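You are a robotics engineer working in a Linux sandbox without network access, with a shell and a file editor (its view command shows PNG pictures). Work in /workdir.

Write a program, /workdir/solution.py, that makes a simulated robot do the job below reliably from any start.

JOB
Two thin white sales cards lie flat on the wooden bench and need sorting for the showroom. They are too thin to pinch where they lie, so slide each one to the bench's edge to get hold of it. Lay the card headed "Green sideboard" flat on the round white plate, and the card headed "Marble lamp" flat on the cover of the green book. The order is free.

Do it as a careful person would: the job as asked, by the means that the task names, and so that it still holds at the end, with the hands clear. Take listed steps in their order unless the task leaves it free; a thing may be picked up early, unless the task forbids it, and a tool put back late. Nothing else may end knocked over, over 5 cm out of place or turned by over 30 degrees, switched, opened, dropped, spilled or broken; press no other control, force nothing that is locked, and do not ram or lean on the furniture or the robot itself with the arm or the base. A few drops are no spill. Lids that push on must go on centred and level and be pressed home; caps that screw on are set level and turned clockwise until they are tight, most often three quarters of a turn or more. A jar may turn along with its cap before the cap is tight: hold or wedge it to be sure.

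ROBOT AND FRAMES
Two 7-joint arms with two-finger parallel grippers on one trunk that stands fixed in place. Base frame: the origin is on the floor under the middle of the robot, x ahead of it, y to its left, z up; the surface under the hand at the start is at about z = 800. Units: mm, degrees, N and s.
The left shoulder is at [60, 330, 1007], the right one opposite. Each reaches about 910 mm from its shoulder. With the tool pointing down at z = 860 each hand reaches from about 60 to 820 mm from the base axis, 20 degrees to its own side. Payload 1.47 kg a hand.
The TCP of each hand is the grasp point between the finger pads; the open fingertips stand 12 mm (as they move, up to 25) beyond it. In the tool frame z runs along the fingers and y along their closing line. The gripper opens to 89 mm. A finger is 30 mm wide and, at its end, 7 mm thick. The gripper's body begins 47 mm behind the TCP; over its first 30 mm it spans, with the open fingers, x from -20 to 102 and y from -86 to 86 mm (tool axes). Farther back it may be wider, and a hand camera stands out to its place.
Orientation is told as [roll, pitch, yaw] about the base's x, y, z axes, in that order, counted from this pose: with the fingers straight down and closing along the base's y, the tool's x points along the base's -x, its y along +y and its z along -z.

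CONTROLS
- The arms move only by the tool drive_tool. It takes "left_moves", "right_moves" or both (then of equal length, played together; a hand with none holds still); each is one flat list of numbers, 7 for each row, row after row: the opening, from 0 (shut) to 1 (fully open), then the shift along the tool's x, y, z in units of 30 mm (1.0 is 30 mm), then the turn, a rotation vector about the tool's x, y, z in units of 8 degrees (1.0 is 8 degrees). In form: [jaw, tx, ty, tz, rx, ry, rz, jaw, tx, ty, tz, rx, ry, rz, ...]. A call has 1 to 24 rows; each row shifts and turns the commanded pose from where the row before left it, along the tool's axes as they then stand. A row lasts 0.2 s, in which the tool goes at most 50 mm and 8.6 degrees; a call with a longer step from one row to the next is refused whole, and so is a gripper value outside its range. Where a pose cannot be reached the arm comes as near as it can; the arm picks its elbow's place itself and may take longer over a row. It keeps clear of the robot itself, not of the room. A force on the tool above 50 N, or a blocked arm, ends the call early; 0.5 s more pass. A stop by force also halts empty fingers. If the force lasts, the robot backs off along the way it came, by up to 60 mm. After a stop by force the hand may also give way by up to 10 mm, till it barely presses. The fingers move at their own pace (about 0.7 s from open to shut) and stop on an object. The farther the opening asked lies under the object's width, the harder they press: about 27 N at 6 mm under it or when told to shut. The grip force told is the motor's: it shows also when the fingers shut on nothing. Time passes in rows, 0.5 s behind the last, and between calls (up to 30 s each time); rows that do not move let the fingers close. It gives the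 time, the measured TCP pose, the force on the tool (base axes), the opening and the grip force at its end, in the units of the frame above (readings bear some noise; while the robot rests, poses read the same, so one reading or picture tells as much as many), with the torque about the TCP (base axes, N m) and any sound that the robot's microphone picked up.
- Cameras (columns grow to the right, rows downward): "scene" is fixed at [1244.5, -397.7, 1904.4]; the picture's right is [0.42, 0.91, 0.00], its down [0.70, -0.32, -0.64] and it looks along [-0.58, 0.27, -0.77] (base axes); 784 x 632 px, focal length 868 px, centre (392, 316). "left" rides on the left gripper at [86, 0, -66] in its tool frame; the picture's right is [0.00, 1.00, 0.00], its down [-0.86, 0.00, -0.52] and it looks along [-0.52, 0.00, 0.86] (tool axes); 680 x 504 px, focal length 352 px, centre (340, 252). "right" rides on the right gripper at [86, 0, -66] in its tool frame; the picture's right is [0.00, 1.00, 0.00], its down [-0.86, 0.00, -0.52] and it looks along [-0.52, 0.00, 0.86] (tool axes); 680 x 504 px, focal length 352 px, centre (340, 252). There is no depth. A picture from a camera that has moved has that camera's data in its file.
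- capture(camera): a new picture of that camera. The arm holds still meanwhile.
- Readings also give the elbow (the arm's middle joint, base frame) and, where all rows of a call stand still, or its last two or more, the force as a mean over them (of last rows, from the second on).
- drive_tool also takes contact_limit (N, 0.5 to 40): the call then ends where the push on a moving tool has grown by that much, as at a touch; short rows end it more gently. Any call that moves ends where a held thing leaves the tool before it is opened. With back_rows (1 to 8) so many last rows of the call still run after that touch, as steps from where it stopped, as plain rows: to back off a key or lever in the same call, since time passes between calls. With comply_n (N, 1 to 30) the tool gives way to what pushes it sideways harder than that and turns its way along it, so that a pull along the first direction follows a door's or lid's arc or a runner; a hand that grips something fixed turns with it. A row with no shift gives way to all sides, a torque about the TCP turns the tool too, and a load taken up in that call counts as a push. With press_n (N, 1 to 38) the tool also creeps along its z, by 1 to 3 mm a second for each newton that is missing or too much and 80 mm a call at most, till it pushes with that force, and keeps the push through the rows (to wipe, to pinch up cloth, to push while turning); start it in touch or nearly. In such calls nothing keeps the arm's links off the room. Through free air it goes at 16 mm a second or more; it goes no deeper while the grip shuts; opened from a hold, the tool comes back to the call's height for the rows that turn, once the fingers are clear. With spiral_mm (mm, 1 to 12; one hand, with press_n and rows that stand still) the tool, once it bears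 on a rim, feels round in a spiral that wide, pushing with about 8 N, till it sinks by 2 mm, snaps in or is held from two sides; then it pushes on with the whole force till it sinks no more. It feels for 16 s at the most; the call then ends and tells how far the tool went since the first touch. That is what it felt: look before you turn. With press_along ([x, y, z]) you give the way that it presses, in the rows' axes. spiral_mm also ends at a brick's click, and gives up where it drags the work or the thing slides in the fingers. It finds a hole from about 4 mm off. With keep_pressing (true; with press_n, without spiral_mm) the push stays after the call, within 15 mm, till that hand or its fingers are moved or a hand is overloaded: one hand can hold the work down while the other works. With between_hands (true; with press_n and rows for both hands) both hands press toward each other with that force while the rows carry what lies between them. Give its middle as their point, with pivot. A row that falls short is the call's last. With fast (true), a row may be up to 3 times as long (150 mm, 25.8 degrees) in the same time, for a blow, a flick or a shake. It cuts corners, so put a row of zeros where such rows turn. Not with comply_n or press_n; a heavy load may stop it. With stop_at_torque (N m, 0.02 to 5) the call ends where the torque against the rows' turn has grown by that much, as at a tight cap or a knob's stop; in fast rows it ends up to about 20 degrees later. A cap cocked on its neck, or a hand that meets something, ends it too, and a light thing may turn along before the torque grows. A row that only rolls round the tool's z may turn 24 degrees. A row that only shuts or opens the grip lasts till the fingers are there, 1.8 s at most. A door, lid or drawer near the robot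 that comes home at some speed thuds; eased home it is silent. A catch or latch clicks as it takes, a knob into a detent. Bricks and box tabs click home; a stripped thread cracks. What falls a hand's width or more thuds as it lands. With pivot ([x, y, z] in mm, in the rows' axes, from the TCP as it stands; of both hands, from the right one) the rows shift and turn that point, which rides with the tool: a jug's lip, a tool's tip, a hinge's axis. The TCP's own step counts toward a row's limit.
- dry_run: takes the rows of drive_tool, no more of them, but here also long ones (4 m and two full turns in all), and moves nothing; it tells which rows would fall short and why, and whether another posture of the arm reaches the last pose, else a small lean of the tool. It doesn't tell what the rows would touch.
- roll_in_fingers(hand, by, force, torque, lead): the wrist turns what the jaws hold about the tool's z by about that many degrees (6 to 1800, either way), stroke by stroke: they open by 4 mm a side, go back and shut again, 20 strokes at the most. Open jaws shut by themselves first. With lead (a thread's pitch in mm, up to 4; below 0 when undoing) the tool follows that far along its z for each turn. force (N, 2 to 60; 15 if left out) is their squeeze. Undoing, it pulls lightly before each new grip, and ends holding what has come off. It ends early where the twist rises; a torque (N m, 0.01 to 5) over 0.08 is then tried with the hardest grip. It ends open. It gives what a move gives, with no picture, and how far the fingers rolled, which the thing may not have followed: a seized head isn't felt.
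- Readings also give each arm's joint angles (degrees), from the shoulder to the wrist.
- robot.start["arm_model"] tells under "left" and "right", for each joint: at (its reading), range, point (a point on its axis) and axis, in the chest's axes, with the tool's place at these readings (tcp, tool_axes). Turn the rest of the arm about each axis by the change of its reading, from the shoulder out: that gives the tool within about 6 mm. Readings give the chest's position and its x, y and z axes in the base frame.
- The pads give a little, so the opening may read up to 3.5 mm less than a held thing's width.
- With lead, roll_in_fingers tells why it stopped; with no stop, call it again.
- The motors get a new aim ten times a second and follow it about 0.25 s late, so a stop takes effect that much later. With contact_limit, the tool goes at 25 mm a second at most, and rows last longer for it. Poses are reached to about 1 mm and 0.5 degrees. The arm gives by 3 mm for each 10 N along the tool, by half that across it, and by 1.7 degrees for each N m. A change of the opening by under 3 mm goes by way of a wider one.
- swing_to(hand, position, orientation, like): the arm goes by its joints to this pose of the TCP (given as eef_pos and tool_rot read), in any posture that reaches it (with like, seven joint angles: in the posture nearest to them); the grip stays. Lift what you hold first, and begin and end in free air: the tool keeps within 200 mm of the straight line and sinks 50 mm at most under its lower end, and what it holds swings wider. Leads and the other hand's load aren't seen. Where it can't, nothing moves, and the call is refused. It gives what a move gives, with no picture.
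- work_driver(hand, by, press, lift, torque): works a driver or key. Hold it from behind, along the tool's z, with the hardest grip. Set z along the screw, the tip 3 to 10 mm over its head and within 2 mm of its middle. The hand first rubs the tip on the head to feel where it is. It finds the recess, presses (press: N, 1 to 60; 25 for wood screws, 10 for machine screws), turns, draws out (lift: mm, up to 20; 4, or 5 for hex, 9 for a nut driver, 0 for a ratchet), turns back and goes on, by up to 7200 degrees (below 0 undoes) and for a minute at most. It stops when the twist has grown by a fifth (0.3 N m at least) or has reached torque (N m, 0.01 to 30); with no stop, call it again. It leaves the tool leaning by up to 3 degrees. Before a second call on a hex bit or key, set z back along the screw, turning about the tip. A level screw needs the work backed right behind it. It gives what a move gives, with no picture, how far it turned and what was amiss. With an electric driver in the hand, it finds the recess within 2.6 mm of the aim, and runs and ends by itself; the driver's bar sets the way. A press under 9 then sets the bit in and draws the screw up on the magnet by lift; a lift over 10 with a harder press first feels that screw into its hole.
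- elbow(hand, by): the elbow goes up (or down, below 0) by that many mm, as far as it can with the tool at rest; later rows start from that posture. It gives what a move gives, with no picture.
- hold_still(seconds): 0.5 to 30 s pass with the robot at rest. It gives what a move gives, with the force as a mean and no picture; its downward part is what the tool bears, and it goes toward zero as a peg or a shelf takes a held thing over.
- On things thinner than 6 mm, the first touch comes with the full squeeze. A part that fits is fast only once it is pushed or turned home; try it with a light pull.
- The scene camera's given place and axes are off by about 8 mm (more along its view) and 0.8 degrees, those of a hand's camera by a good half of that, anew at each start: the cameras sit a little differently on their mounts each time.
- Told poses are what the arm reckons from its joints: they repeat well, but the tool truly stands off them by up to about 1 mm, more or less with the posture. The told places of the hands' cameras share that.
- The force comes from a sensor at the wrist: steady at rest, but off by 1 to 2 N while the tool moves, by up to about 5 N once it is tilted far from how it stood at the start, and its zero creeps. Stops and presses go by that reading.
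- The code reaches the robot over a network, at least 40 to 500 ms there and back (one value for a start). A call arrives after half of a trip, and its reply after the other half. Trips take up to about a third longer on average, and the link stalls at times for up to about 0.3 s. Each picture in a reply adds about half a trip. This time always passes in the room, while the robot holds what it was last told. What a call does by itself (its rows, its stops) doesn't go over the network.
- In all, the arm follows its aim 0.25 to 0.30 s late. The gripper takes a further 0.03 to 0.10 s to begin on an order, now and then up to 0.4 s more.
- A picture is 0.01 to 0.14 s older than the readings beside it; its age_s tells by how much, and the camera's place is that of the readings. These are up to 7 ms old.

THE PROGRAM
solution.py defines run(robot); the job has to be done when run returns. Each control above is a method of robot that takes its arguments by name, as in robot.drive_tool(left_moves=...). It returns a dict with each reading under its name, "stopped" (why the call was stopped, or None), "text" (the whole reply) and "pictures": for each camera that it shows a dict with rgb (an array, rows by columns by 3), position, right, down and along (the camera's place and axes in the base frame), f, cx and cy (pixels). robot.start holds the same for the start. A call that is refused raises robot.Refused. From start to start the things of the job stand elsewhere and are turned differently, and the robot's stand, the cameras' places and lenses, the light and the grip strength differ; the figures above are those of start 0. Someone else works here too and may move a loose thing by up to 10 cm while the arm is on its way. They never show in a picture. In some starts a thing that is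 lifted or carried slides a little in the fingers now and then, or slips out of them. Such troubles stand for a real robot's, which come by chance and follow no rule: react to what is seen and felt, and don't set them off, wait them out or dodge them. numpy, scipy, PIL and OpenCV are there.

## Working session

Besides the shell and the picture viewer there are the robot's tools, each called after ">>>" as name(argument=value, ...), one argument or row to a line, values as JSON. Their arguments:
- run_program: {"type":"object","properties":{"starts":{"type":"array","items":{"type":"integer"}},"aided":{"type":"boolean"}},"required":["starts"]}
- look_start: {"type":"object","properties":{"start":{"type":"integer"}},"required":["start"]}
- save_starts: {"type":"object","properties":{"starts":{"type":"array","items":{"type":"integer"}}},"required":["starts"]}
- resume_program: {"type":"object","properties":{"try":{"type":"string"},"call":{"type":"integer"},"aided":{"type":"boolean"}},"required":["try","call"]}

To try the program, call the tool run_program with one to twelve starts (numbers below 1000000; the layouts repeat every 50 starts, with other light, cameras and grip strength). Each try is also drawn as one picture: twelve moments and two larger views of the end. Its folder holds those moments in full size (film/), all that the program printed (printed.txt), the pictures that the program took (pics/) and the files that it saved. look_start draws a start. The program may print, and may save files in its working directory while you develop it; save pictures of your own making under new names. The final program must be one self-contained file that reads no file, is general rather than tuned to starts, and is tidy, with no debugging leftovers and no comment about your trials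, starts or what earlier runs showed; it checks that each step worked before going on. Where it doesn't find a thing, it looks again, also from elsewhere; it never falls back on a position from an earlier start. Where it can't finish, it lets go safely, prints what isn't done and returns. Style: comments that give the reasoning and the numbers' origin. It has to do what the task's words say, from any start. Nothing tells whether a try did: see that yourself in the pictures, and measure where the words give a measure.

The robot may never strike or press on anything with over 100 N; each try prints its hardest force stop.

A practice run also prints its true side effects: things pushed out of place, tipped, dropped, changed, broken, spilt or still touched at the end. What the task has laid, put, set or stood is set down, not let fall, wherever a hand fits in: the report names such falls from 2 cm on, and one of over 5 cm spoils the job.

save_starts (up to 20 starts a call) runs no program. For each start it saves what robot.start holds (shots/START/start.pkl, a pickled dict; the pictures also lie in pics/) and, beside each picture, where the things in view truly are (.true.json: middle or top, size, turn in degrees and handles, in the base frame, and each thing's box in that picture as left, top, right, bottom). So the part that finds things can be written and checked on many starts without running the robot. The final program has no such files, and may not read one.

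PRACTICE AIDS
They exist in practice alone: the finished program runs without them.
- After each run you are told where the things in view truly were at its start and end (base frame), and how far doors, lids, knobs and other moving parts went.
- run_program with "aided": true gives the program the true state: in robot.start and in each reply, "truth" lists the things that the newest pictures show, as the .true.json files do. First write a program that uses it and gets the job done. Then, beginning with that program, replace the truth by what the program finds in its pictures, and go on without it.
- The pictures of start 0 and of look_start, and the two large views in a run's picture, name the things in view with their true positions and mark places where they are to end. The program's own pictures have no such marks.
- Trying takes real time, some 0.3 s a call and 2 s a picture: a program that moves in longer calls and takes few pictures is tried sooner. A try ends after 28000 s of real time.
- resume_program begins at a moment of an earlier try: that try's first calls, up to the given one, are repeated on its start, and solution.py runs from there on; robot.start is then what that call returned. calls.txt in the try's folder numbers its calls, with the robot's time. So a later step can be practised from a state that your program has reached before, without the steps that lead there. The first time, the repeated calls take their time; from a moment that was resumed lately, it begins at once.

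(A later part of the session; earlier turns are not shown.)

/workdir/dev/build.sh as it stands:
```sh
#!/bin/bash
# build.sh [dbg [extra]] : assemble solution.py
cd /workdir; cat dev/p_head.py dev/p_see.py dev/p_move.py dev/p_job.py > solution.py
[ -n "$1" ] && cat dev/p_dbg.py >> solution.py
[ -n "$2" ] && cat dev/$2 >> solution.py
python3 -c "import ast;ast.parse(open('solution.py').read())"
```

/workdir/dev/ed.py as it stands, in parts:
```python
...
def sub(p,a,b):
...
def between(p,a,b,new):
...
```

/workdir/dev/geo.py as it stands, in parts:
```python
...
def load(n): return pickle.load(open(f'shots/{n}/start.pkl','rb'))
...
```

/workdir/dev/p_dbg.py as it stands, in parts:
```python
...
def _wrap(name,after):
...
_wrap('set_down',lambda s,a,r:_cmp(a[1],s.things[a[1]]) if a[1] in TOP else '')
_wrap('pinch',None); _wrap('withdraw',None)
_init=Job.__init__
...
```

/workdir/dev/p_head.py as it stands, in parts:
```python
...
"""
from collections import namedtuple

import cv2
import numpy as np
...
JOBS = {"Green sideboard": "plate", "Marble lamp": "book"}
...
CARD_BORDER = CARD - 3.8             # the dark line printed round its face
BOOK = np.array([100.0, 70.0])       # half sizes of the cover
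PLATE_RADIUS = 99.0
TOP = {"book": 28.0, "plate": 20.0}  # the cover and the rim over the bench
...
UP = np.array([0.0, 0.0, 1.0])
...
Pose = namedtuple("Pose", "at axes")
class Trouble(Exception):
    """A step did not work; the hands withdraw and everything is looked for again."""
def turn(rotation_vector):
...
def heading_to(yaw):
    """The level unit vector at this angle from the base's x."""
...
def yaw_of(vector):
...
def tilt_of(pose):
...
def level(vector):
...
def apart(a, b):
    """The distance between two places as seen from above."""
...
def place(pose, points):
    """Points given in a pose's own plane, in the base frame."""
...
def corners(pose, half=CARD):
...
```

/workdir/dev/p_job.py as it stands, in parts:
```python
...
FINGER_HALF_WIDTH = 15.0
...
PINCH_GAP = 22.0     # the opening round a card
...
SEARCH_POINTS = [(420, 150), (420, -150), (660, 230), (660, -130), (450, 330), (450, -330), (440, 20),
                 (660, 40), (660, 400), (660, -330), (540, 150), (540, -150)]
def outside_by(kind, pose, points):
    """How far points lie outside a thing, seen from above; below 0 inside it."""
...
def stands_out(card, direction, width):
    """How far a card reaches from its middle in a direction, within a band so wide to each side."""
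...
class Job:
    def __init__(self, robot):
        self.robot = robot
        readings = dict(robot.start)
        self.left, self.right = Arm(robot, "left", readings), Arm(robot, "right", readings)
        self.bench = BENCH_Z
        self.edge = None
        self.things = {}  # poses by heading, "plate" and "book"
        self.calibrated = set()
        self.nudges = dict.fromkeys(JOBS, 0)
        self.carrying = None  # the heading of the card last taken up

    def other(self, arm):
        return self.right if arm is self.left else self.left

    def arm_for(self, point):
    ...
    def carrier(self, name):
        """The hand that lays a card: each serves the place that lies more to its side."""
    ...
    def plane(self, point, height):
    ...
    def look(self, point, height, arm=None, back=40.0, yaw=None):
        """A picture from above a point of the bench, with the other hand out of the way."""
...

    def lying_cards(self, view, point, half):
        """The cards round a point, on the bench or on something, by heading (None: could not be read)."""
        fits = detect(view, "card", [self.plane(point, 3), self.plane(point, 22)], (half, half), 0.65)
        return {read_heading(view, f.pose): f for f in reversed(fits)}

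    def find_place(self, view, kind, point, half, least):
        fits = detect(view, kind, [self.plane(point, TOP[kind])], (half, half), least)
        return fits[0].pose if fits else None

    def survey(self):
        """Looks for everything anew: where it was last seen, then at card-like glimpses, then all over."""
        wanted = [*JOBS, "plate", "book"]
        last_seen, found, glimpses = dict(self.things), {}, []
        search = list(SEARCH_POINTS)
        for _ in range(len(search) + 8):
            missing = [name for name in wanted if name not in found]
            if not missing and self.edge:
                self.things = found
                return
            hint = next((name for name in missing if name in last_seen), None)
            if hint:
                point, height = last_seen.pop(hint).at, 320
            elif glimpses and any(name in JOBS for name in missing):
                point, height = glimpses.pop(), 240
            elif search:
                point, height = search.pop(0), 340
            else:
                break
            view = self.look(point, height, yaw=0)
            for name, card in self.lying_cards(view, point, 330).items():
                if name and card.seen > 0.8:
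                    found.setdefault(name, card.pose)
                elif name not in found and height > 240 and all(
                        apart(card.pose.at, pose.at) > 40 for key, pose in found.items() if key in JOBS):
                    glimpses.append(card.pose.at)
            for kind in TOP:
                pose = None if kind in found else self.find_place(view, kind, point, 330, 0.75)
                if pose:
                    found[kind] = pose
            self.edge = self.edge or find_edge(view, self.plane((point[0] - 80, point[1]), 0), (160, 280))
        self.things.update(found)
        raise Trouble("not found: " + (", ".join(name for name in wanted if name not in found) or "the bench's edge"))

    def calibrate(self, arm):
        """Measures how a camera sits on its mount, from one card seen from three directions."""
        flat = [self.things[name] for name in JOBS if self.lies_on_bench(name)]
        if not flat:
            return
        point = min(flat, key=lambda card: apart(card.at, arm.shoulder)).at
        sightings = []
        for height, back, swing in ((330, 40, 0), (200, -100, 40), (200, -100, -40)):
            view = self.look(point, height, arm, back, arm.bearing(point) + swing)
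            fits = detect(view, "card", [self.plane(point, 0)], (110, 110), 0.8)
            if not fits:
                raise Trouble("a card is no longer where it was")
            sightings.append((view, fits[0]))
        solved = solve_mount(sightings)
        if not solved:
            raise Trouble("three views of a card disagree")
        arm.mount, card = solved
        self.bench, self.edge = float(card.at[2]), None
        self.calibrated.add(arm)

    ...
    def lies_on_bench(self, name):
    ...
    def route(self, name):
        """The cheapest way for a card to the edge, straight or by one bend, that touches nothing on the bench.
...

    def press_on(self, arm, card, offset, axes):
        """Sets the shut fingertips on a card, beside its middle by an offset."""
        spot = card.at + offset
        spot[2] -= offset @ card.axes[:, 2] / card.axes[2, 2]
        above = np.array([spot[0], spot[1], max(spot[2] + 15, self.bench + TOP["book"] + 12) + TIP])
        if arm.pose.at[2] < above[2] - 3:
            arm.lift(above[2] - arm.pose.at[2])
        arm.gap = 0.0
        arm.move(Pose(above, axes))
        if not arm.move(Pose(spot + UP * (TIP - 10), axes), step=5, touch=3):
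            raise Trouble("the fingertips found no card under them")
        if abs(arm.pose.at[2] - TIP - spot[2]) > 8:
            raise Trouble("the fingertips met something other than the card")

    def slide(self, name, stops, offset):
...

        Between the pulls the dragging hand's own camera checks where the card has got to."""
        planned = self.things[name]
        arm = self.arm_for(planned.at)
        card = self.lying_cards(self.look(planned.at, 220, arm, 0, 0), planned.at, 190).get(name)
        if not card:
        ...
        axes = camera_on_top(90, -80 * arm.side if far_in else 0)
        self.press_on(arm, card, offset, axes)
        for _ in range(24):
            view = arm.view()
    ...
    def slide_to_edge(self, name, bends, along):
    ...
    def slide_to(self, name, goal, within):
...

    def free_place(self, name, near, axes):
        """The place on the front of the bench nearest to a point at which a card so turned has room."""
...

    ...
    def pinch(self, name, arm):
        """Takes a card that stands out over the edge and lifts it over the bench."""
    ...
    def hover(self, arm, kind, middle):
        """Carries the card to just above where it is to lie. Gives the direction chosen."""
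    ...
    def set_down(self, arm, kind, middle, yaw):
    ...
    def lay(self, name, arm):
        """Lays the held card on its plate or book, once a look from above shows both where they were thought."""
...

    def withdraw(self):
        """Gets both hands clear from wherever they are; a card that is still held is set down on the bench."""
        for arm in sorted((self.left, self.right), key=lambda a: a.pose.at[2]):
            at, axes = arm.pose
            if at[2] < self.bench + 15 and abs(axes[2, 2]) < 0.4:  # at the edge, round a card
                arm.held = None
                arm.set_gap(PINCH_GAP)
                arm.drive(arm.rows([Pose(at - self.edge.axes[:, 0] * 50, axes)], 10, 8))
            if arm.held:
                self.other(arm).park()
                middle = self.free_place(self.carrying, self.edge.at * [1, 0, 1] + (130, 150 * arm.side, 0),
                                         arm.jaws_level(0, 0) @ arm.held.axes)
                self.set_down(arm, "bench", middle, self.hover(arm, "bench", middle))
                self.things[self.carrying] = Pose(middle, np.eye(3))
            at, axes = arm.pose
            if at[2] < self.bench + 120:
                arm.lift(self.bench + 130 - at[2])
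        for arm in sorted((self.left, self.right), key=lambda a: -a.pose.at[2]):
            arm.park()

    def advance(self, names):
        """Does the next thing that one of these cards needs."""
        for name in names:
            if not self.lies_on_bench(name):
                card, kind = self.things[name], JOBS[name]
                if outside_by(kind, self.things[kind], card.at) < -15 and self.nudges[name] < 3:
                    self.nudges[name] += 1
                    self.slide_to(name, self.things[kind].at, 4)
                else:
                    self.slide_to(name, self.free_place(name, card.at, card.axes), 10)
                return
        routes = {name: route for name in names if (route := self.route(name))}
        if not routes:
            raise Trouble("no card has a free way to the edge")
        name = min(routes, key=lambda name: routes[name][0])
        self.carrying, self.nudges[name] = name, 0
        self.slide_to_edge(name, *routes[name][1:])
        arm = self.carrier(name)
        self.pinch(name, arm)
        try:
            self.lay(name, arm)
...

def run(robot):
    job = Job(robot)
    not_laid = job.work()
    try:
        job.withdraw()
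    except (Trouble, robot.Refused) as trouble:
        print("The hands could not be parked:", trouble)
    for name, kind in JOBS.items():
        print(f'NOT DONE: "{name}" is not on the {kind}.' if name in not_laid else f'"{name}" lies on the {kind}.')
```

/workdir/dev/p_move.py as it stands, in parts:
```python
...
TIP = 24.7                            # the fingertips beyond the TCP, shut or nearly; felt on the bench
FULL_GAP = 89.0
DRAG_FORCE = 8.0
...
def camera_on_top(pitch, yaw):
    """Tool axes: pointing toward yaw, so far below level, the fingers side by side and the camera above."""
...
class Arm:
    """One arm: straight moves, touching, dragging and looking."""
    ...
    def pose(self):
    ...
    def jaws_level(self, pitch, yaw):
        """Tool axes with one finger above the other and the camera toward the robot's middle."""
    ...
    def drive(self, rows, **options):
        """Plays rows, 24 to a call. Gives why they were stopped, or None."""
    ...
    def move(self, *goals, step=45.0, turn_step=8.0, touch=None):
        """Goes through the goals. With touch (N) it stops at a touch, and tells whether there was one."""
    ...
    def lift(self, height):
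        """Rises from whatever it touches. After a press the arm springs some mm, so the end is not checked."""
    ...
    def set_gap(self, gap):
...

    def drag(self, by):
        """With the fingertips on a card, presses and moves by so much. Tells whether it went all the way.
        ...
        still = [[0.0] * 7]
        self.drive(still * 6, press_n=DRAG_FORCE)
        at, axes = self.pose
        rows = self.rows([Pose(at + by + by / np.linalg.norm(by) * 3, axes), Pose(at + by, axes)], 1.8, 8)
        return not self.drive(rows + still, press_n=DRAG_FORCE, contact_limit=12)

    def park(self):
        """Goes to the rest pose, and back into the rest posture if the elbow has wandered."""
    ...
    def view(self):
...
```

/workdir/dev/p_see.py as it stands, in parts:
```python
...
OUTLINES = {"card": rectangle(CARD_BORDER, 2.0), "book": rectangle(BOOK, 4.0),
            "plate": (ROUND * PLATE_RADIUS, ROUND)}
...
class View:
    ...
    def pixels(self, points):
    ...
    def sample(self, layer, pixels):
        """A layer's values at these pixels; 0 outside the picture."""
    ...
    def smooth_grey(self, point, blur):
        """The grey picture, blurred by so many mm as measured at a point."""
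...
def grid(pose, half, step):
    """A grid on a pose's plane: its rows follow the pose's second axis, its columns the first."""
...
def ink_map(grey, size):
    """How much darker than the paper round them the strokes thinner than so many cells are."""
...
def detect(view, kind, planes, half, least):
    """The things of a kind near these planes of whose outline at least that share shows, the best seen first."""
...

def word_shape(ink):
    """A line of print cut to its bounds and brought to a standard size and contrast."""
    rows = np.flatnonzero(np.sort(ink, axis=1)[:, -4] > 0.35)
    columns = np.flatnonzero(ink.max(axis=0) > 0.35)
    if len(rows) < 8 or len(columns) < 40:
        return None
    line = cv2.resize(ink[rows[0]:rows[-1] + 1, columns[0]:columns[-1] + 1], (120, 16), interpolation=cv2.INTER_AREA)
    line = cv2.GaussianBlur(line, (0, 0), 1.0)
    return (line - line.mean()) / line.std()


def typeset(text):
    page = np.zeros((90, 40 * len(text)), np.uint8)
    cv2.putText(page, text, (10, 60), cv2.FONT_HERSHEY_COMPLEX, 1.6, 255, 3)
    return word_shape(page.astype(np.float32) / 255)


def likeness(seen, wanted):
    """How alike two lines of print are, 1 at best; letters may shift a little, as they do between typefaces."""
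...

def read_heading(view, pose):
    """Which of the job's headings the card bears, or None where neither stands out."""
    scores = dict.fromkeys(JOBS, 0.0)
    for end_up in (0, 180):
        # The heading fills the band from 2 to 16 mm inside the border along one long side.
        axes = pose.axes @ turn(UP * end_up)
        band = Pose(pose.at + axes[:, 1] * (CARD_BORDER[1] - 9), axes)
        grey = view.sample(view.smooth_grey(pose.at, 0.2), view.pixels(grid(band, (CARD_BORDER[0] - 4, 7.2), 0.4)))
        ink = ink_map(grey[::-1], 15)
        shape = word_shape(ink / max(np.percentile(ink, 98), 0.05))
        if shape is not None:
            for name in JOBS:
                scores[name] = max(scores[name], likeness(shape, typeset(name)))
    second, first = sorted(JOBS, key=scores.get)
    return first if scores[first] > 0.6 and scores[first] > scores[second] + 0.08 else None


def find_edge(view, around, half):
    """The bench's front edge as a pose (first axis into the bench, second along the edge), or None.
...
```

View /workdir/dev/a.jpg

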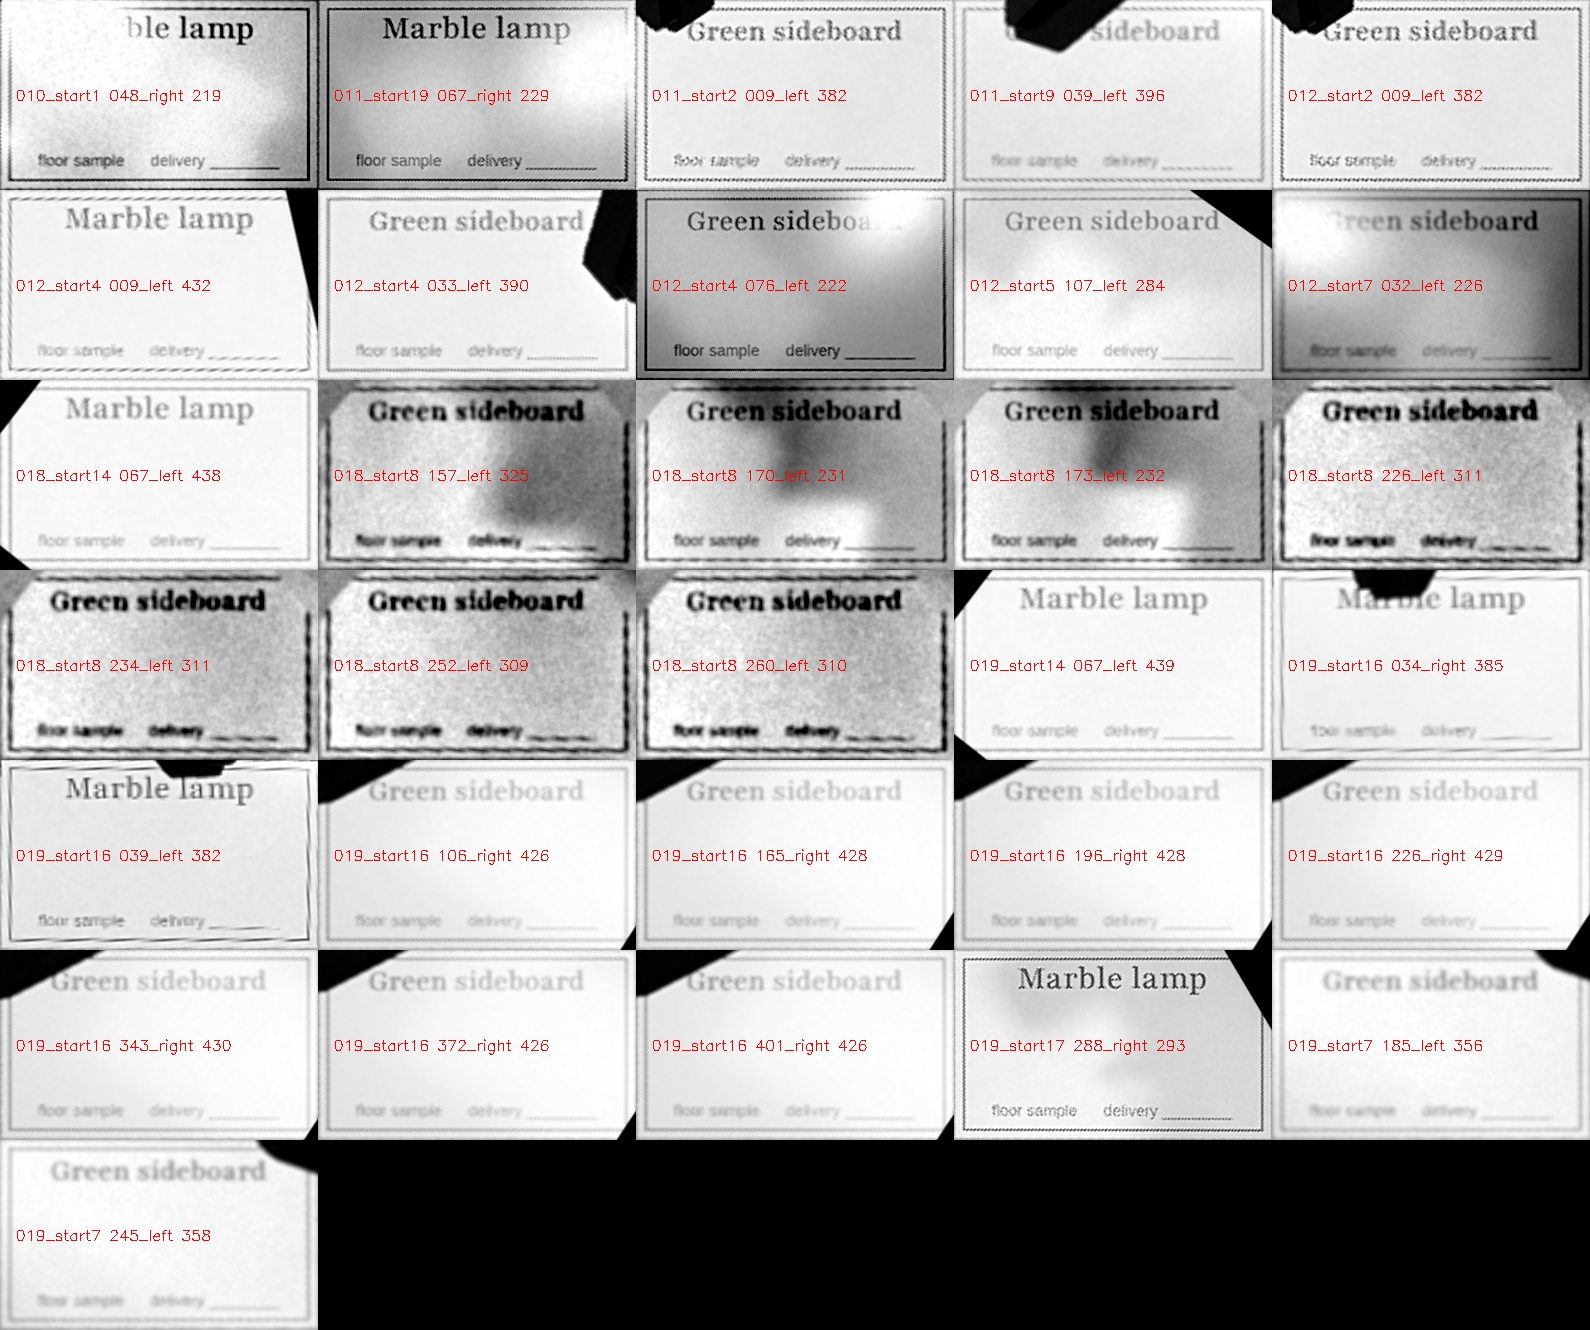

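```bash
cd /workdir && cat > dev/t_b3.py <<'EOF'
exec(open('dev/rp.py').read())
al=pickle.load(open('dev/bands.pkl','rb'))
# mean ink profile of the headings
for name in JOBS:
    acc=0;n=0
    for a in al:
        if a['read']==name and a['seen']>0.97 and a['dist']<260:
            f=a['face'].astype(np.float32); ink=ink_map(f,15)
            if ink[18:45,30:-30].mean()<ink[::-1,::-1][18:45,30:-30].mean(): ink=ink[::-1,::-1]
            acc=acc+ink/ink.max();n+=1
    m=acc/n; b=m[14:55,18:-18]
    rows=np.flatnonzero(np.sort(b,axis=1)[:,-4]>0.35*b.max())+14; cols=np.flatnonzero(b.max(axis=0)>0.35*b.max())+18
    print(name,n,m.shape,'y',38-rows[[0,-1]]*0.4,'x',cols[[0,-1]]*0.4-63.5)
    cv2.imwrite(f'dev/m_{name[0]}.png',cv2.resize((255-m/m.max()*255).astype(np.uint8),None,fx=2,fy=2))
ims=[cv2.imread(f'dev/m_{c}.png') for c in 'GM']
t=[cv2.cvtColor(cv2.resize(np.clip(200-typeset(n)*60,0,255).astype(np.uint8),(ims[0].shape[1],90)),cv2.COLOR_GRAY2BGR) for n in JOBS]
cv2.imwrite('dev/a.jpg',np.vstack([np.hstack(ims),np.hstack(t)]))
EOF
python3 dev/t_b3.py
```

```text
Green sideboard 79 (190, 318) y [30.  22.4] x [-42.7  42.1]
Marble lamp 103 (190, 318) y [31.6 20.4] x [-37.1  36.9]
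```

View /workdir/dev/a.jpg

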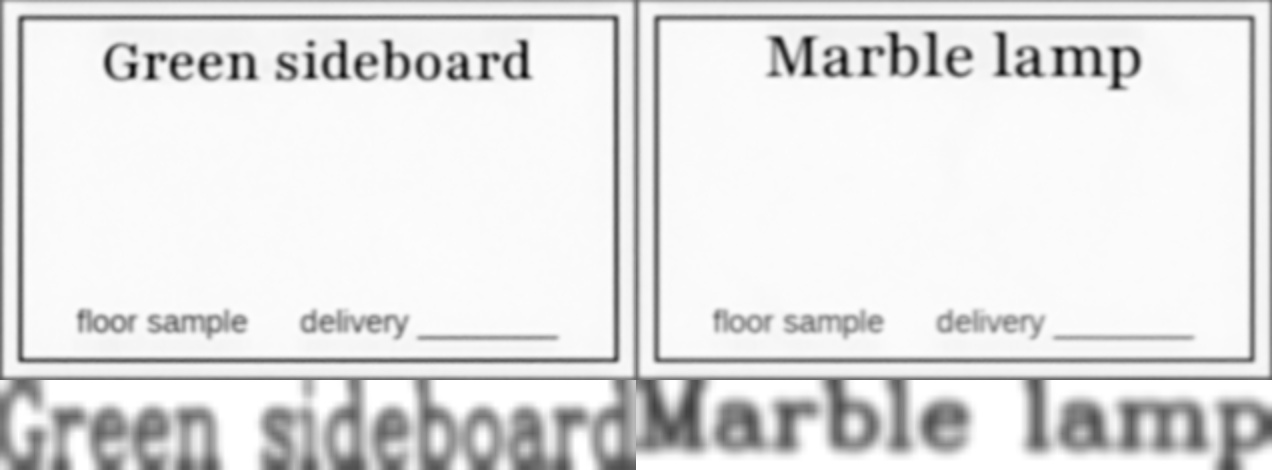

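```bash
cd /workdir && cat > dev/t_b4.py <<'EOF'
exec(open('dev/rp.py').read())
al=pickle.load(open('dev/bands.pkl','rb'))
BOX={'Green sideboard':(42.6,4.0),'Marble lamp':(37.2,5.7)}
def shape(ink,rowmean,loc):
    line=cv2.GaussianBlur(cv2.resize(ink,(120,16),interpolation=cv2.INTER_AREA),(0,0),1.0)
    if loc:
        s=cv2.GaussianBlur(line.mean(axis=0,keepdims=True),(0,0),8); line=line/(s+0.3*line.mean()+1e-4)
    line=line-(line.mean(axis=1,keepdims=True)*rowmean+line.mean()*(1-rowmean))
    return line/(line.std()+1e-6)
def ts(text):
    page=np.zeros((90,40*len(text)),np.uint8); cv2.putText(page,text,(10,60),cv2.FONT_HERSHEY_COMPLEX,1.6,255,3)
    x,y,w,h=cv2.boundingRect(page); return page[y:y+h,x:x+w].astype(np.float32)/255
def lk(seen,wanted):
    cost=((seen[:,:,None]-wanted[:,None,:])**2).mean(axis=0).tolist(); n=120; inf=1e9
    prev=[0]+[inf]*n
    for i in range(n):
        cur=[inf]*(n+1)
        for j in range(max(0,i-5),min(n,i+6)): cur[j+1]=cost[i][j]+min(prev[j],prev[j+1]+0.3,cur[j]+0.3)
        prev=cur
    return 1-prev[-1]/n/2
for rowmean,loc in ((0,0),(1,0),(0,1),(1,1)):
    T={n:shape(ts(n),rowmean,loc) for n in JOBS}; R=[]
    for a in al:
        f=cv2.GaussianBlur(a['face'].astype(np.float32),(0,0),0.5); ink=ink_map(f,15); sc={}
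        for n,(hx,hy) in BOX.items():
            sc[n]=max(lk(shape(k[int(round((38-26.1-hy)/0.4)):int(round((38-26.1+hy)/0.4))+1,int(round((63.5-hx)/0.4)):int(round((63.5+hx)/0.4))+1],rowmean,loc),T[n]) for k in (ink,ink[::-1,::-1]))
        R.append((sc[a['name']],[v for k,v in sc.items() if k!=a['name']][0],a['seen']>0.86 and a['dist']>170))
    R=np.array(R); g=R[:,2]>0
    print(rowmean,loc,'good views: right',np.percentile(R[g,0],[0,1,5,50]).round(2).tolist(),'wrong',np.percentile(R[g,1],[50,95,99,100]).round(2).tolist(),'margin',np.percentile(R[g,0]-R[g,1],[0,1,5,50]).round(2).tolist(),
      '| others: wrong max',R[~g,1].max().round(2),'margin',np.percentile(R[~g,0]-R[~g,1],[0,1,5,50]).round(2).tolist())
    bad=[(al[i]['file'][5:],R[i,:2].round(2).tolist()) for i in np.argsort(R[:,0]-R[:,1]+5*~g)[:4]]; print('   ',bad)
EOF
time python3 dev/t_b4.py
```

```text
0 0 good views: right [0.51, 0.79, 0.82, 0.89] wrong [0.11, 0.47, 0.48, 0.49] margin [0.13, 0.35, 0.38, 0.78] | others: wrong max 0.55 margin [-0.45, -0.3, -0.16, 0.44]
    [('011_start9/pics/039_left.png', [0.51, 0.38]), ('012_start4/pics/076_left.png', [0.64, 0.37]), ('012_start7/pics/032_left.png', [0.65, 0.36]), ('019_start7/pics/032_left.png', [0.66, 0.36])]
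1 0 good views: right [0.47, 0.73, 0.79, 0.86] wrong [0.13, 0.28, 0.3, 0.33] margin [0.25, 0.49, 0.54, 0.71] | others: wrong max 0.4 margin [-0.22, -0.1, -0.04, 0.48]
    [('011_start9/pics/039_left.png', [0.49, 0.24]), ('010_start1/pics/048_right.png', [0.47, 0.16]), ('012_start4/pics/076_left.png', [0.56, 0.2]), ('012_start7/pics/032_left.png', [0.58, 0.18])]
0 1 good views: right [0.46, 0.81, 0.84, 0.9] wrong [0.15, 0.49, 0.5, 0.5] margin [0.05, 0.34, 0.37, 0.76] | others: wrong max 0.56 margin [-0.45, -0.38, -0.14, 0.43]
    [('011_start9/pics/039_left.png', [0.46, 0.41]), ('012_start7/pics/032_left.png', [0.77, 0.45]), ('019_start7/pics/032_left.png', [0.78, 0.45]), ('018_start8/pics/260_left.png', [0.81, 0.47])]
1 1 good views: right [0.43, 0.79, 0.82, 0.87] wrong [0.19, 0.3, 0.31, 0.33] margin [0.17, 0.5, 0.54, 0.68] | others: wrong max 0.37 margin [-0.15, -0.1, -0.03, 0.51]
    [('011_start9/pics/039_left.png', [0.43, 0.26]), ('012_start4/pics/076_left.png', [0.71, 0.24]), ('012_start2/pics/202_right.png', [0.82, 0.33]), ('012_start7/pics/032_left.png', [0.74, 0.25])]
real	0m16.950s
user	0m17.003s
sys	0m0.082s
```

```bash
cd /workdir && cp -r dev/p_*.py /tmp/ && mkdir -p dev/old1 && cp dev/p_*.py dev/old1/ && cat dev/ed.py && cat > /tmp/e1.py <<'EOF'
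exec(open('dev/ed.py').read())
sub(H,'''BOOK = np.array([100.0, 70.0])''','''HEADING_FROM_MIDDLE = 26.1           # a heading stands this far toward one long side, centred
HEADING = {"Green sideboard": (42.6, 4.0), "Marble lamp": (37.2, 5.7)}  # half sizes of its print
BOOK = np.array([100.0, 70.0])''')
s=open(S).read()
a=s.index('def word_shape'); b=s.index('def likeness')
s=s[:a]+'''def word_shape(ink):
    """A line of print at a standard size and contrast, less the band of ink that all lines have in common."""
    line = cv2.GaussianBlur(cv2.resize(ink, (120, 16), interpolation=cv2.INTER_AREA), (0, 0), 1.0)
    line -= line.mean(axis=1, keepdims=True)
    return line / (line.std() + 1e-6)


def typeset(text):
    page = np.zeros((90, 40 * len(text)), np.uint8)
    cv2.putText(page, text, (10, 60), cv2.FONT_HERSHEY_COMPLEX, 1.6, 255, 3)
    left, top, width, height = cv2.boundingRect(page)
    return word_shape(page[top:top + height, left:left + width].astype(np.float32))


'''+s[b:]
a=s.index('def read_heading'); b=s.index('def find_edge')
s=s[:a]+'''def read_heading(view, pose):
    """Which of the job's headings the card bears, or None where neither stands out."""
    grey, cell, margin = view.smooth_grey(pose.at, 0.2), 0.4, 5

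    def score(name, end_up):
        axes = pose.axes @ turn(UP * end_up)
        box = grid(Pose(pose.at + axes[:, 1] * HEADING_FROM_MIDDLE, axes), np.add(HEADING[name], margin * cell), cell)
        ink = ink_map(view.sample(grey, view.pixels(box))[::-1], 15)
        return likeness(word_shape(ink[margin:-margin, margin:-margin]), typeset(name))

    # The right words score about 0.85, or 0.5 with a third of them hidden or in glare; the wrong ones under 0.4.
    (second, _), (first, name) = sorted((max(score(name, 0), score(name, 180)), name) for name in JOBS)
    return name if first > max(0.48, second + 0.15) else None


'''+s[b:]
open(S,'w').write(s)
EOF
python3 /tmp/e1.py && time python3 dev/t_bands.py 010 011 012 018 019 | awk 'NR==1 || ($0 !~ /None/) || ($(NF-4)>0.86 && $(NF-2)>170)' | cut -c1-200 | head -30
```

```text
H,S,M,J,D=['dev/p_%s.py'%n for n in ('head','see','move','job','dbg')]
def sub(p,a,b):
    s=open(p).read(); assert s.count(a)==1,(p,a,s.count(a)); open(p,'w').write(s.replace(a,b))
def between(p,a,b,new):
    s=open(p).read(); assert s.count(a)==1,(p,a,s.count(a)); i=s.index(a); j=s.index(b,i); open(p,'w').write(s[:i]+new+s[j:])
1148 wrong 0 none 98
runs/010_start1/pics/048_right.png Marble lamp None seen 0.87 dist 219 z 800.0
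real	0m45.949s
user	1m23.905s
sys	0m2.765s
```

```bash
cd /workdir && cat > /tmp/e2.py <<'EOF'
exec(open('dev/ed.py').read())
sub(J,'''        self.nudges = dict.fromkeys(JOBS, 0)
        self.carrying = None  # the heading of the card last taken up
''','''        self.nudges = dict.fromkeys(JOBS, 0)
        self.attempts = dict.fromkeys(JOBS, 0)
        self.carrying = None  # the heading of the card last taken up
        self.laid = set()     # the headings last seen where they belong
''')
between(J,'    def lying_cards(','    def find_place(','''    def lying_cards(self, view, point, half):
        """The cards round a point, on the bench or on something, by heading (None: could not be read)."""
        # On the plate one end of a card's border may be lost in the slope, which leaves three quarters of it.
        fits = detect(view, "card", [self.plane(point, 3), self.plane(point, 22)], (half, half), 0.6)
        return {read_heading(view, f.pose): f for f in reversed(fits)}

    def leaning_cards(self, view, point):
        """The same for cards that lean steeply on the plate's rim or on a side of the book near a point."""
        planes = []
        for kind in TOP.keys() & self.things.keys():
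            thing = self.things[kind]
            for spot, normal in zip(*(every[::15] for every in OUTLINES[kind])):
                if apart(place(thing, spot), point) < 140:
                    hinge = np.cross(UP, thing.axes[:, :2] @ normal)
                    planes += [Pose(place(thing, spot), turn(hinge * tilt)) for tilt in (22, 33, 44)]
        return {read_heading(view, f.pose): f for f in reversed(detect(view, "card", planes, (120, 120), 0.6))}

''')
between(J,'    def survey(','    def calibrate(','''    def survey(self):
        """Looks for everything anew: where it was last seen, then at card-like glimpses, then all over.

        A card that is not found is left out, so that the other one can still be done."""
        wanted = [*sorted(JOBS, key=lambda name: name != self.carrying), *TOP]
        last_seen, found, glimpses = dict(self.things), {}, []
        search = list(SEARCH_POINTS)
        backs = cycle((40, -50, 130))  # a lamp's glare on a card moves off it with the camera
        for _ in range(len(search) + 10):
            missing = [name for name in wanted if name not in found]
            if not missing and self.edge:
                break
            hint = next((name for name in missing if name in last_seen), None)
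            if hint:
                point, height, back = last_seen.pop(hint).at, 320, 40
            elif glimpses and any(name in JOBS for name in missing):
                point, height, back = glimpses.pop(), 240, next(backs)
            elif search:
                point, height, back = search.pop(0), 340, 40
            else:
                break
            view = self.look(point, height, back=back, yaw=0)
            cards = self.lying_cards(view, point, 330)
            if self.carrying in missing and self.carrying not in cards:
                cards.update(self.leaning_cards(view, point))
            for name, card in cards.items():
                # A card that is partly hidden at the picture's margin gets a look of its own.
                if name and (card.seen > 0.8 or apart(card.pose.at, point) < 60):
                    found.setdefault(name, card.pose)
                elif name not in found and all(apart(card.pose.at, found[key].at) > 40 for key in JOBS if key in found):
                    glimpses.append(card.pose.at)
            for kind in TOP:
                pose = None if kind in found else self.find_place(view, kind, point, 330, 0.75)
                if pose:
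                    found[kind] = pose
            self.edge = self.edge or find_edge(view, self.plane((point[0] - 80, point[1]), 0), (160, 280))
        lost = [kind for kind in TOP if kind not in found] + ["bench's edge"] * (not self.edge)
        self.things = {**self.things, **found} if lost else found
        if lost:
            raise Trouble("not found: the " + ", the ".join(lost))

''')
sub(H,'from collections import namedtuple\n','from collections import namedtuple\nfrom itertools import cycle\n')
sub(J,'''        flat = [self.things[name] for name in JOBS if self.lies_on_bench(name)]
        if not flat:
            return
        point = min(flat, key=lambda card: apart(card.at, arm.shoulder)).at
''','''        point = min(cards, key=lambda card: apart(card.at, arm.shoulder)).at
''')
sub(J,'''    def calibrate(self, arm):
        """Measures how a camera sits on its mount, from one card seen from three directions."""''','''    def calibrate(self, arm, cards):
        """Measures how a camera sits on its mount, from the nearest of these cards seen from three directions."""''')
# slide
sub(J,'''    def press_on(self, arm, card, offset, axes):
        """Sets the shut fingertips on a card, beside its middle by an offset."""
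        spot = card.at + offset
        spot[2] -= offset @ card.axes[:, 2] / card.axes[2, 2]
        above = np.array([spot[0], spot[1], max(spot[2] + 15, self.bench + TOP["book"] + 12) + TIP])
''','''    def come_over(self, name):
        """Brings the nearer hand over a card and makes sure that it is still there. Gives that hand."""
        planned = self.things[name]
        arm = self.arm_for(planned.at)
        fits = detect(self.look(planned.at, 220, arm, 0, 0), "card", [planned], (100, 100), 0.55)
        if not fits or apart(fits[0].pose.at, planned.at) > 10:
            raise Trouble(f'"{name}" is not where it was')
        self.things[name] = fits[0].pose
        return arm

    def far_in(self, point):
        """Whether a hand's camera, standing out 100 mm, would come near the tall things at the bench's back."""
        return (point - self.edge.at) @ self.edge.axes[:, 0] > 280

    def press_on(self, arm, card, offset, axes):
        """Sets the shut fingertips on a card, beside its middle by an offset."""
        spot = card.at + offset
        spot[2] -= offset @ card.axes[:, 2] / card.axes[2, 2]
        above = np.array([spot[0], spot[1], max(spot[2] + 15, self.bench + TOP["book"] + 12) + TIP])
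''')
between(J,'''        planned = self.things[name]
        arm = self.arm_for(planned.at)
        card = self.lying_cards(''','        self.press_on(arm, card, offset, axes)\n        for _ in range(24)','''        arm = self.come_over(name)
        card = self.things[name]
        # The camera looks back at the edge, or from the side where there is no room for it.
        axes = camera_on_top(90, -80 * arm.side if self.far_in(card.at) else 0)
''')
sub(J,'''    def free_place(self''','''    def push(self, name, kind):
        """Pushes a card that leans on the book or the plate's rim down its own slope, by its raised end.

        Pressing would wedge it: on 15 degrees or more the fingertips only slide down its face."""
        arm = self.come_over(name)
        card, thing = self.things[name], self.things[kind]
        down = heading_to(yaw_of(card.axes[:, 2]))
        # The shut fingers are 14 mm thick; they come down 8 mm behind the card and pass 2.5 mm over the thing.
        start = card.at - down * (stands_out(card, -down, FINGER_HALF_WIDTH + 5) + 15)
        line = np.linspace(start, card.at, 80)
        end = line[abs(outside_by(kind, thing, line)).argmin()]
        start[2] = end[2] = self.bench + TOP[kind] + 2.5 + TIP
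        # Their flat side leads, with the camera toward the bench's back only if there is room for it.
        yaws = [(yaw_of(down) + 180 + quarter) % 360 - 180 for quarter in (-90, 90)]
        yaws = [yaw for yaw in yaws if abs(yaw) > 60 or not self.far_in(start)]
        axes = camera_on_top(90, min(yaws, key=lambda yaw: abs(yaw + 30 * arm.side)))
        above = Pose(np.append(start[:2], corners(card)[:, 2].max() + 15 + TIP), axes)
        arm.gap = 0.0
        arm.move(above)
        if arm.move(Pose(start, axes), Pose(end, axes), step=5, touch=3):
            raise Trouble(f'the fingertips met something on their way to push "{name}"')
        if outside_by(kind, thing, card.at) > 0:
            # The last few mm, too low to be pushed, are dragged off. Right over its support the card is not
            # wedged, and half the usual force does not tip the plate.
            arm.move(Pose(end - UP * 6, axes), step=2, touch=2)
            arm.drag(down * 35, DRAG_FORCE / 2)
        arm.lift(95)

    def free_place(self''')
sub(M,'''    def drag(self, by):''','''    def drag(self, by, force=DRAG_FORCE):''')
sub(M,'''still * 6, press_n=DRAG_FORCE)''','''still * 6, press_n=force)''')
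sub(M,'''rows + still, press_n=DRAG_FORCE,''','''rows + still, press_n=force,''')
between(J,'    def withdraw(self):','def run(robot):','''    def withdraw(self):
        """Gets both hands clear from wherever they are; a card that is still held is set down on the bench."""
        for arm in sorted((self.left, self.right), key=lambda a: a.pose.at[2]):
            if arm.held and arm.pose.at[2] > self.bench + 15:
                self.other(arm).park()
                middle = self.free_place(self.carrying, self.edge.at * [1, 0, 1] + (130, 150 * arm.side, 0),
                                         arm.jaws_level(0, 0) @ arm.held.axes)
                self.set_down(arm, "bench", middle, self.hover(arm, "bench", middle))
                self.things[self.carrying] = Pose(middle, np.eye(3))
            at, axes = arm.pose
            if at[2] < self.bench + 120:
                if abs(axes[2, 2]) < 0.8:
                    # A card may be between the fingers or rest on the lower one: draw back before rising.
                    arm.held, arm.gap = None, PINCH_GAP
                    arm.drive(arm.rows([Pose(at - axes[:, 2] * 5, axes)], 2, 8)
                              + arm.rows([Pose(at - axes[:, 2] * 45, axes)], 10, 8))
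                arm.lift(self.bench + 130 - arm.pose.at[2])
        for arm in sorted((self.left, self.right), key=lambda a: -a.pose.at[2]):
            arm.park()

    def set_right(self, name):
        """For a card that has slipped onto the plate or the book, or was laid off the middle."""
        card = self.things[name]
        kind = min(TOP, key=lambda kind: outside_by(kind, self.things[kind], card.at))
        sticks_up = corners(card)[:, 2].max() > self.bench + TOP[kind] + 7
        if tilt_of(card) > 7 and (sticks_up or outside_by(kind, self.things[kind], card.at) > 0):
            self.push(name, kind)
        elif kind == JOBS[name] and outside_by(kind, self.things[kind], card.at) < 0:
            self.nudges[name] += 1
            self.slide_to(name, self.things[kind].at, 4)
        else:
            self.slide_to(name, self.free_place(name, card.at, card.axes), 10)

    def advance(self, names):
        """Does the next thing that one of these cards needs."""
        routes = {name: self.route(name) if self.lies_on_bench(name) else (0.0,) for name in names}
        if not any(routes.values()):
            raise Trouble("no card has a free way to the edge")
        # The card with the shorter way goes first; one that has had three turns lets the other one go.
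        name = min(filter(routes.get, names), key=lambda name: (self.attempts[name] // 3, routes[name][0]))
        self.attempts[name] += 1
        if not self.lies_on_bench(name):
            self.set_right(name)
            return
        self.carrying, self.nudges[name] = name, 0
        self.slide_to_edge(name, *routes[name][1:])
        arm = self.carrier(name)
        self.pinch(name, arm)
        try:
            self.lay(name, arm)
        finally:
            at, axes = arm.pose
            self.things[name] = Pose(at + level(axes[:, 2]) * 60, np.eye(3))  # where to look for it first

    def work(self):
        """Looks, does one step and looks again, till both cards are seen in place or it has to give up."""
        troubles = 0
        for turns_left in reversed(range(24)):
            try:
                self.withdraw()
                self.survey()
                flat = [self.things[name] for name in JOBS if name in self.things and self.lies_on_bench(name)]
                if flat and len(self.calibrated) < 2:
                    for arm in (self.left, self.right):
                        if arm not in self.calibrated:
                            self.calibrate(arm, flat)
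                    self.survey()
                seen = [name for name in JOBS if name in self.things]
                self.laid = set(filter(self.is_laid, seen))
                to_do = [name for name in seen if name not in self.laid]
                if len(self.laid) == len(JOBS) or not turns_left:
                    return
                if not to_do:
                    troubles += 2  # the whole bench has just been searched; a few more times are enough
                    raise Trouble("not found: " + ", ".join(f'"{name}"' for name in JOBS if name not in seen))
                self.advance(to_do)
            except (Trouble, self.robot.Refused) as trouble:
                print("Looking again:", trouble)
                troubles += 1
                if troubles >= 12:
                    return


''')
s=open(J).read(); i=s.index('def run(robot):')
open(J,'w').write(s[:i]+'''def run(robot):
    job = Job(robot)
    job.work()
    try:
        job.withdraw()
    except (Trouble, robot.Refused) as trouble:
        print("The hands could not be parked:", trouble)
    for name, kind in JOBS.items():
        print(f'"{name}" lies on the {kind}.' if name in job.laid else f'NOT DONE: "{name}" was not seen on the {kind}.')
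''')
sub(D,"_wrap('pinch',None);","_wrap('pinch',None); _wrap('push',None); _wrap('set_right',None);")
EOF
python3 /tmp/e2.py && cat > dev/x_drop.py <<'EOF'


# fault injection: the first carry of each card lets go of it where its middle is so many mm outside the target
_done=set(); _hv=Job.hover; _mv=Arm.move; _ctx={}
def _hover(self,arm,kind,middle):
    _ctx.update(job=self,kind=kind); return _hv(self,arm,kind,middle)
Job.hover=_hover
def _move(self,*goals,**k):
    if self.held and k.get('turn_step')==5 and len(goals)==2 and self.name not in _done and _ctx['kind'] in TOP:
        _done.add(self.name)
        key=int(abs(self.robot.start['left_eef_pos'][0]*10+self.robot.start['right_eef_pos'][1]*10))
        want=_OPTIONS[(key+(self.name=='left')*3)%len(_OPTIONS)]
        a,b=goals; kind=_ctx['kind']; best=None
        for f in np.linspace(0,1,100):
            at=a.at+(b.at-a.at)*f; e=abs(outside_by(kind,_ctx['job'].things[kind],at+b.axes@self.held.at)-want)
            if best is None or e<best[0]: best=(e,at)
        goal=Pose(best[1],b.axes)
        _mv(self,a,goal,**k)
        self.gap=30.0; at,axes=self.pose
        self.drive([[30/FULL_GAP]+[0.0]*6]*2+self.rows([Pose(at-axes[:,2]*60,axes)],45,8)); self.set_gap(0.0); self.held=None
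        print('Looking INJECTED drop',self.name,want)
        raise Trouble('the card slipped out of the fingers')
    return _mv(self,*goals,**k)
Arm.move=_move
_OPTIONS=[-25,-8,5,15,28,42,-45]
EOF
dev/build.sh dbg x_drop.py
```

```text
(no output)
```

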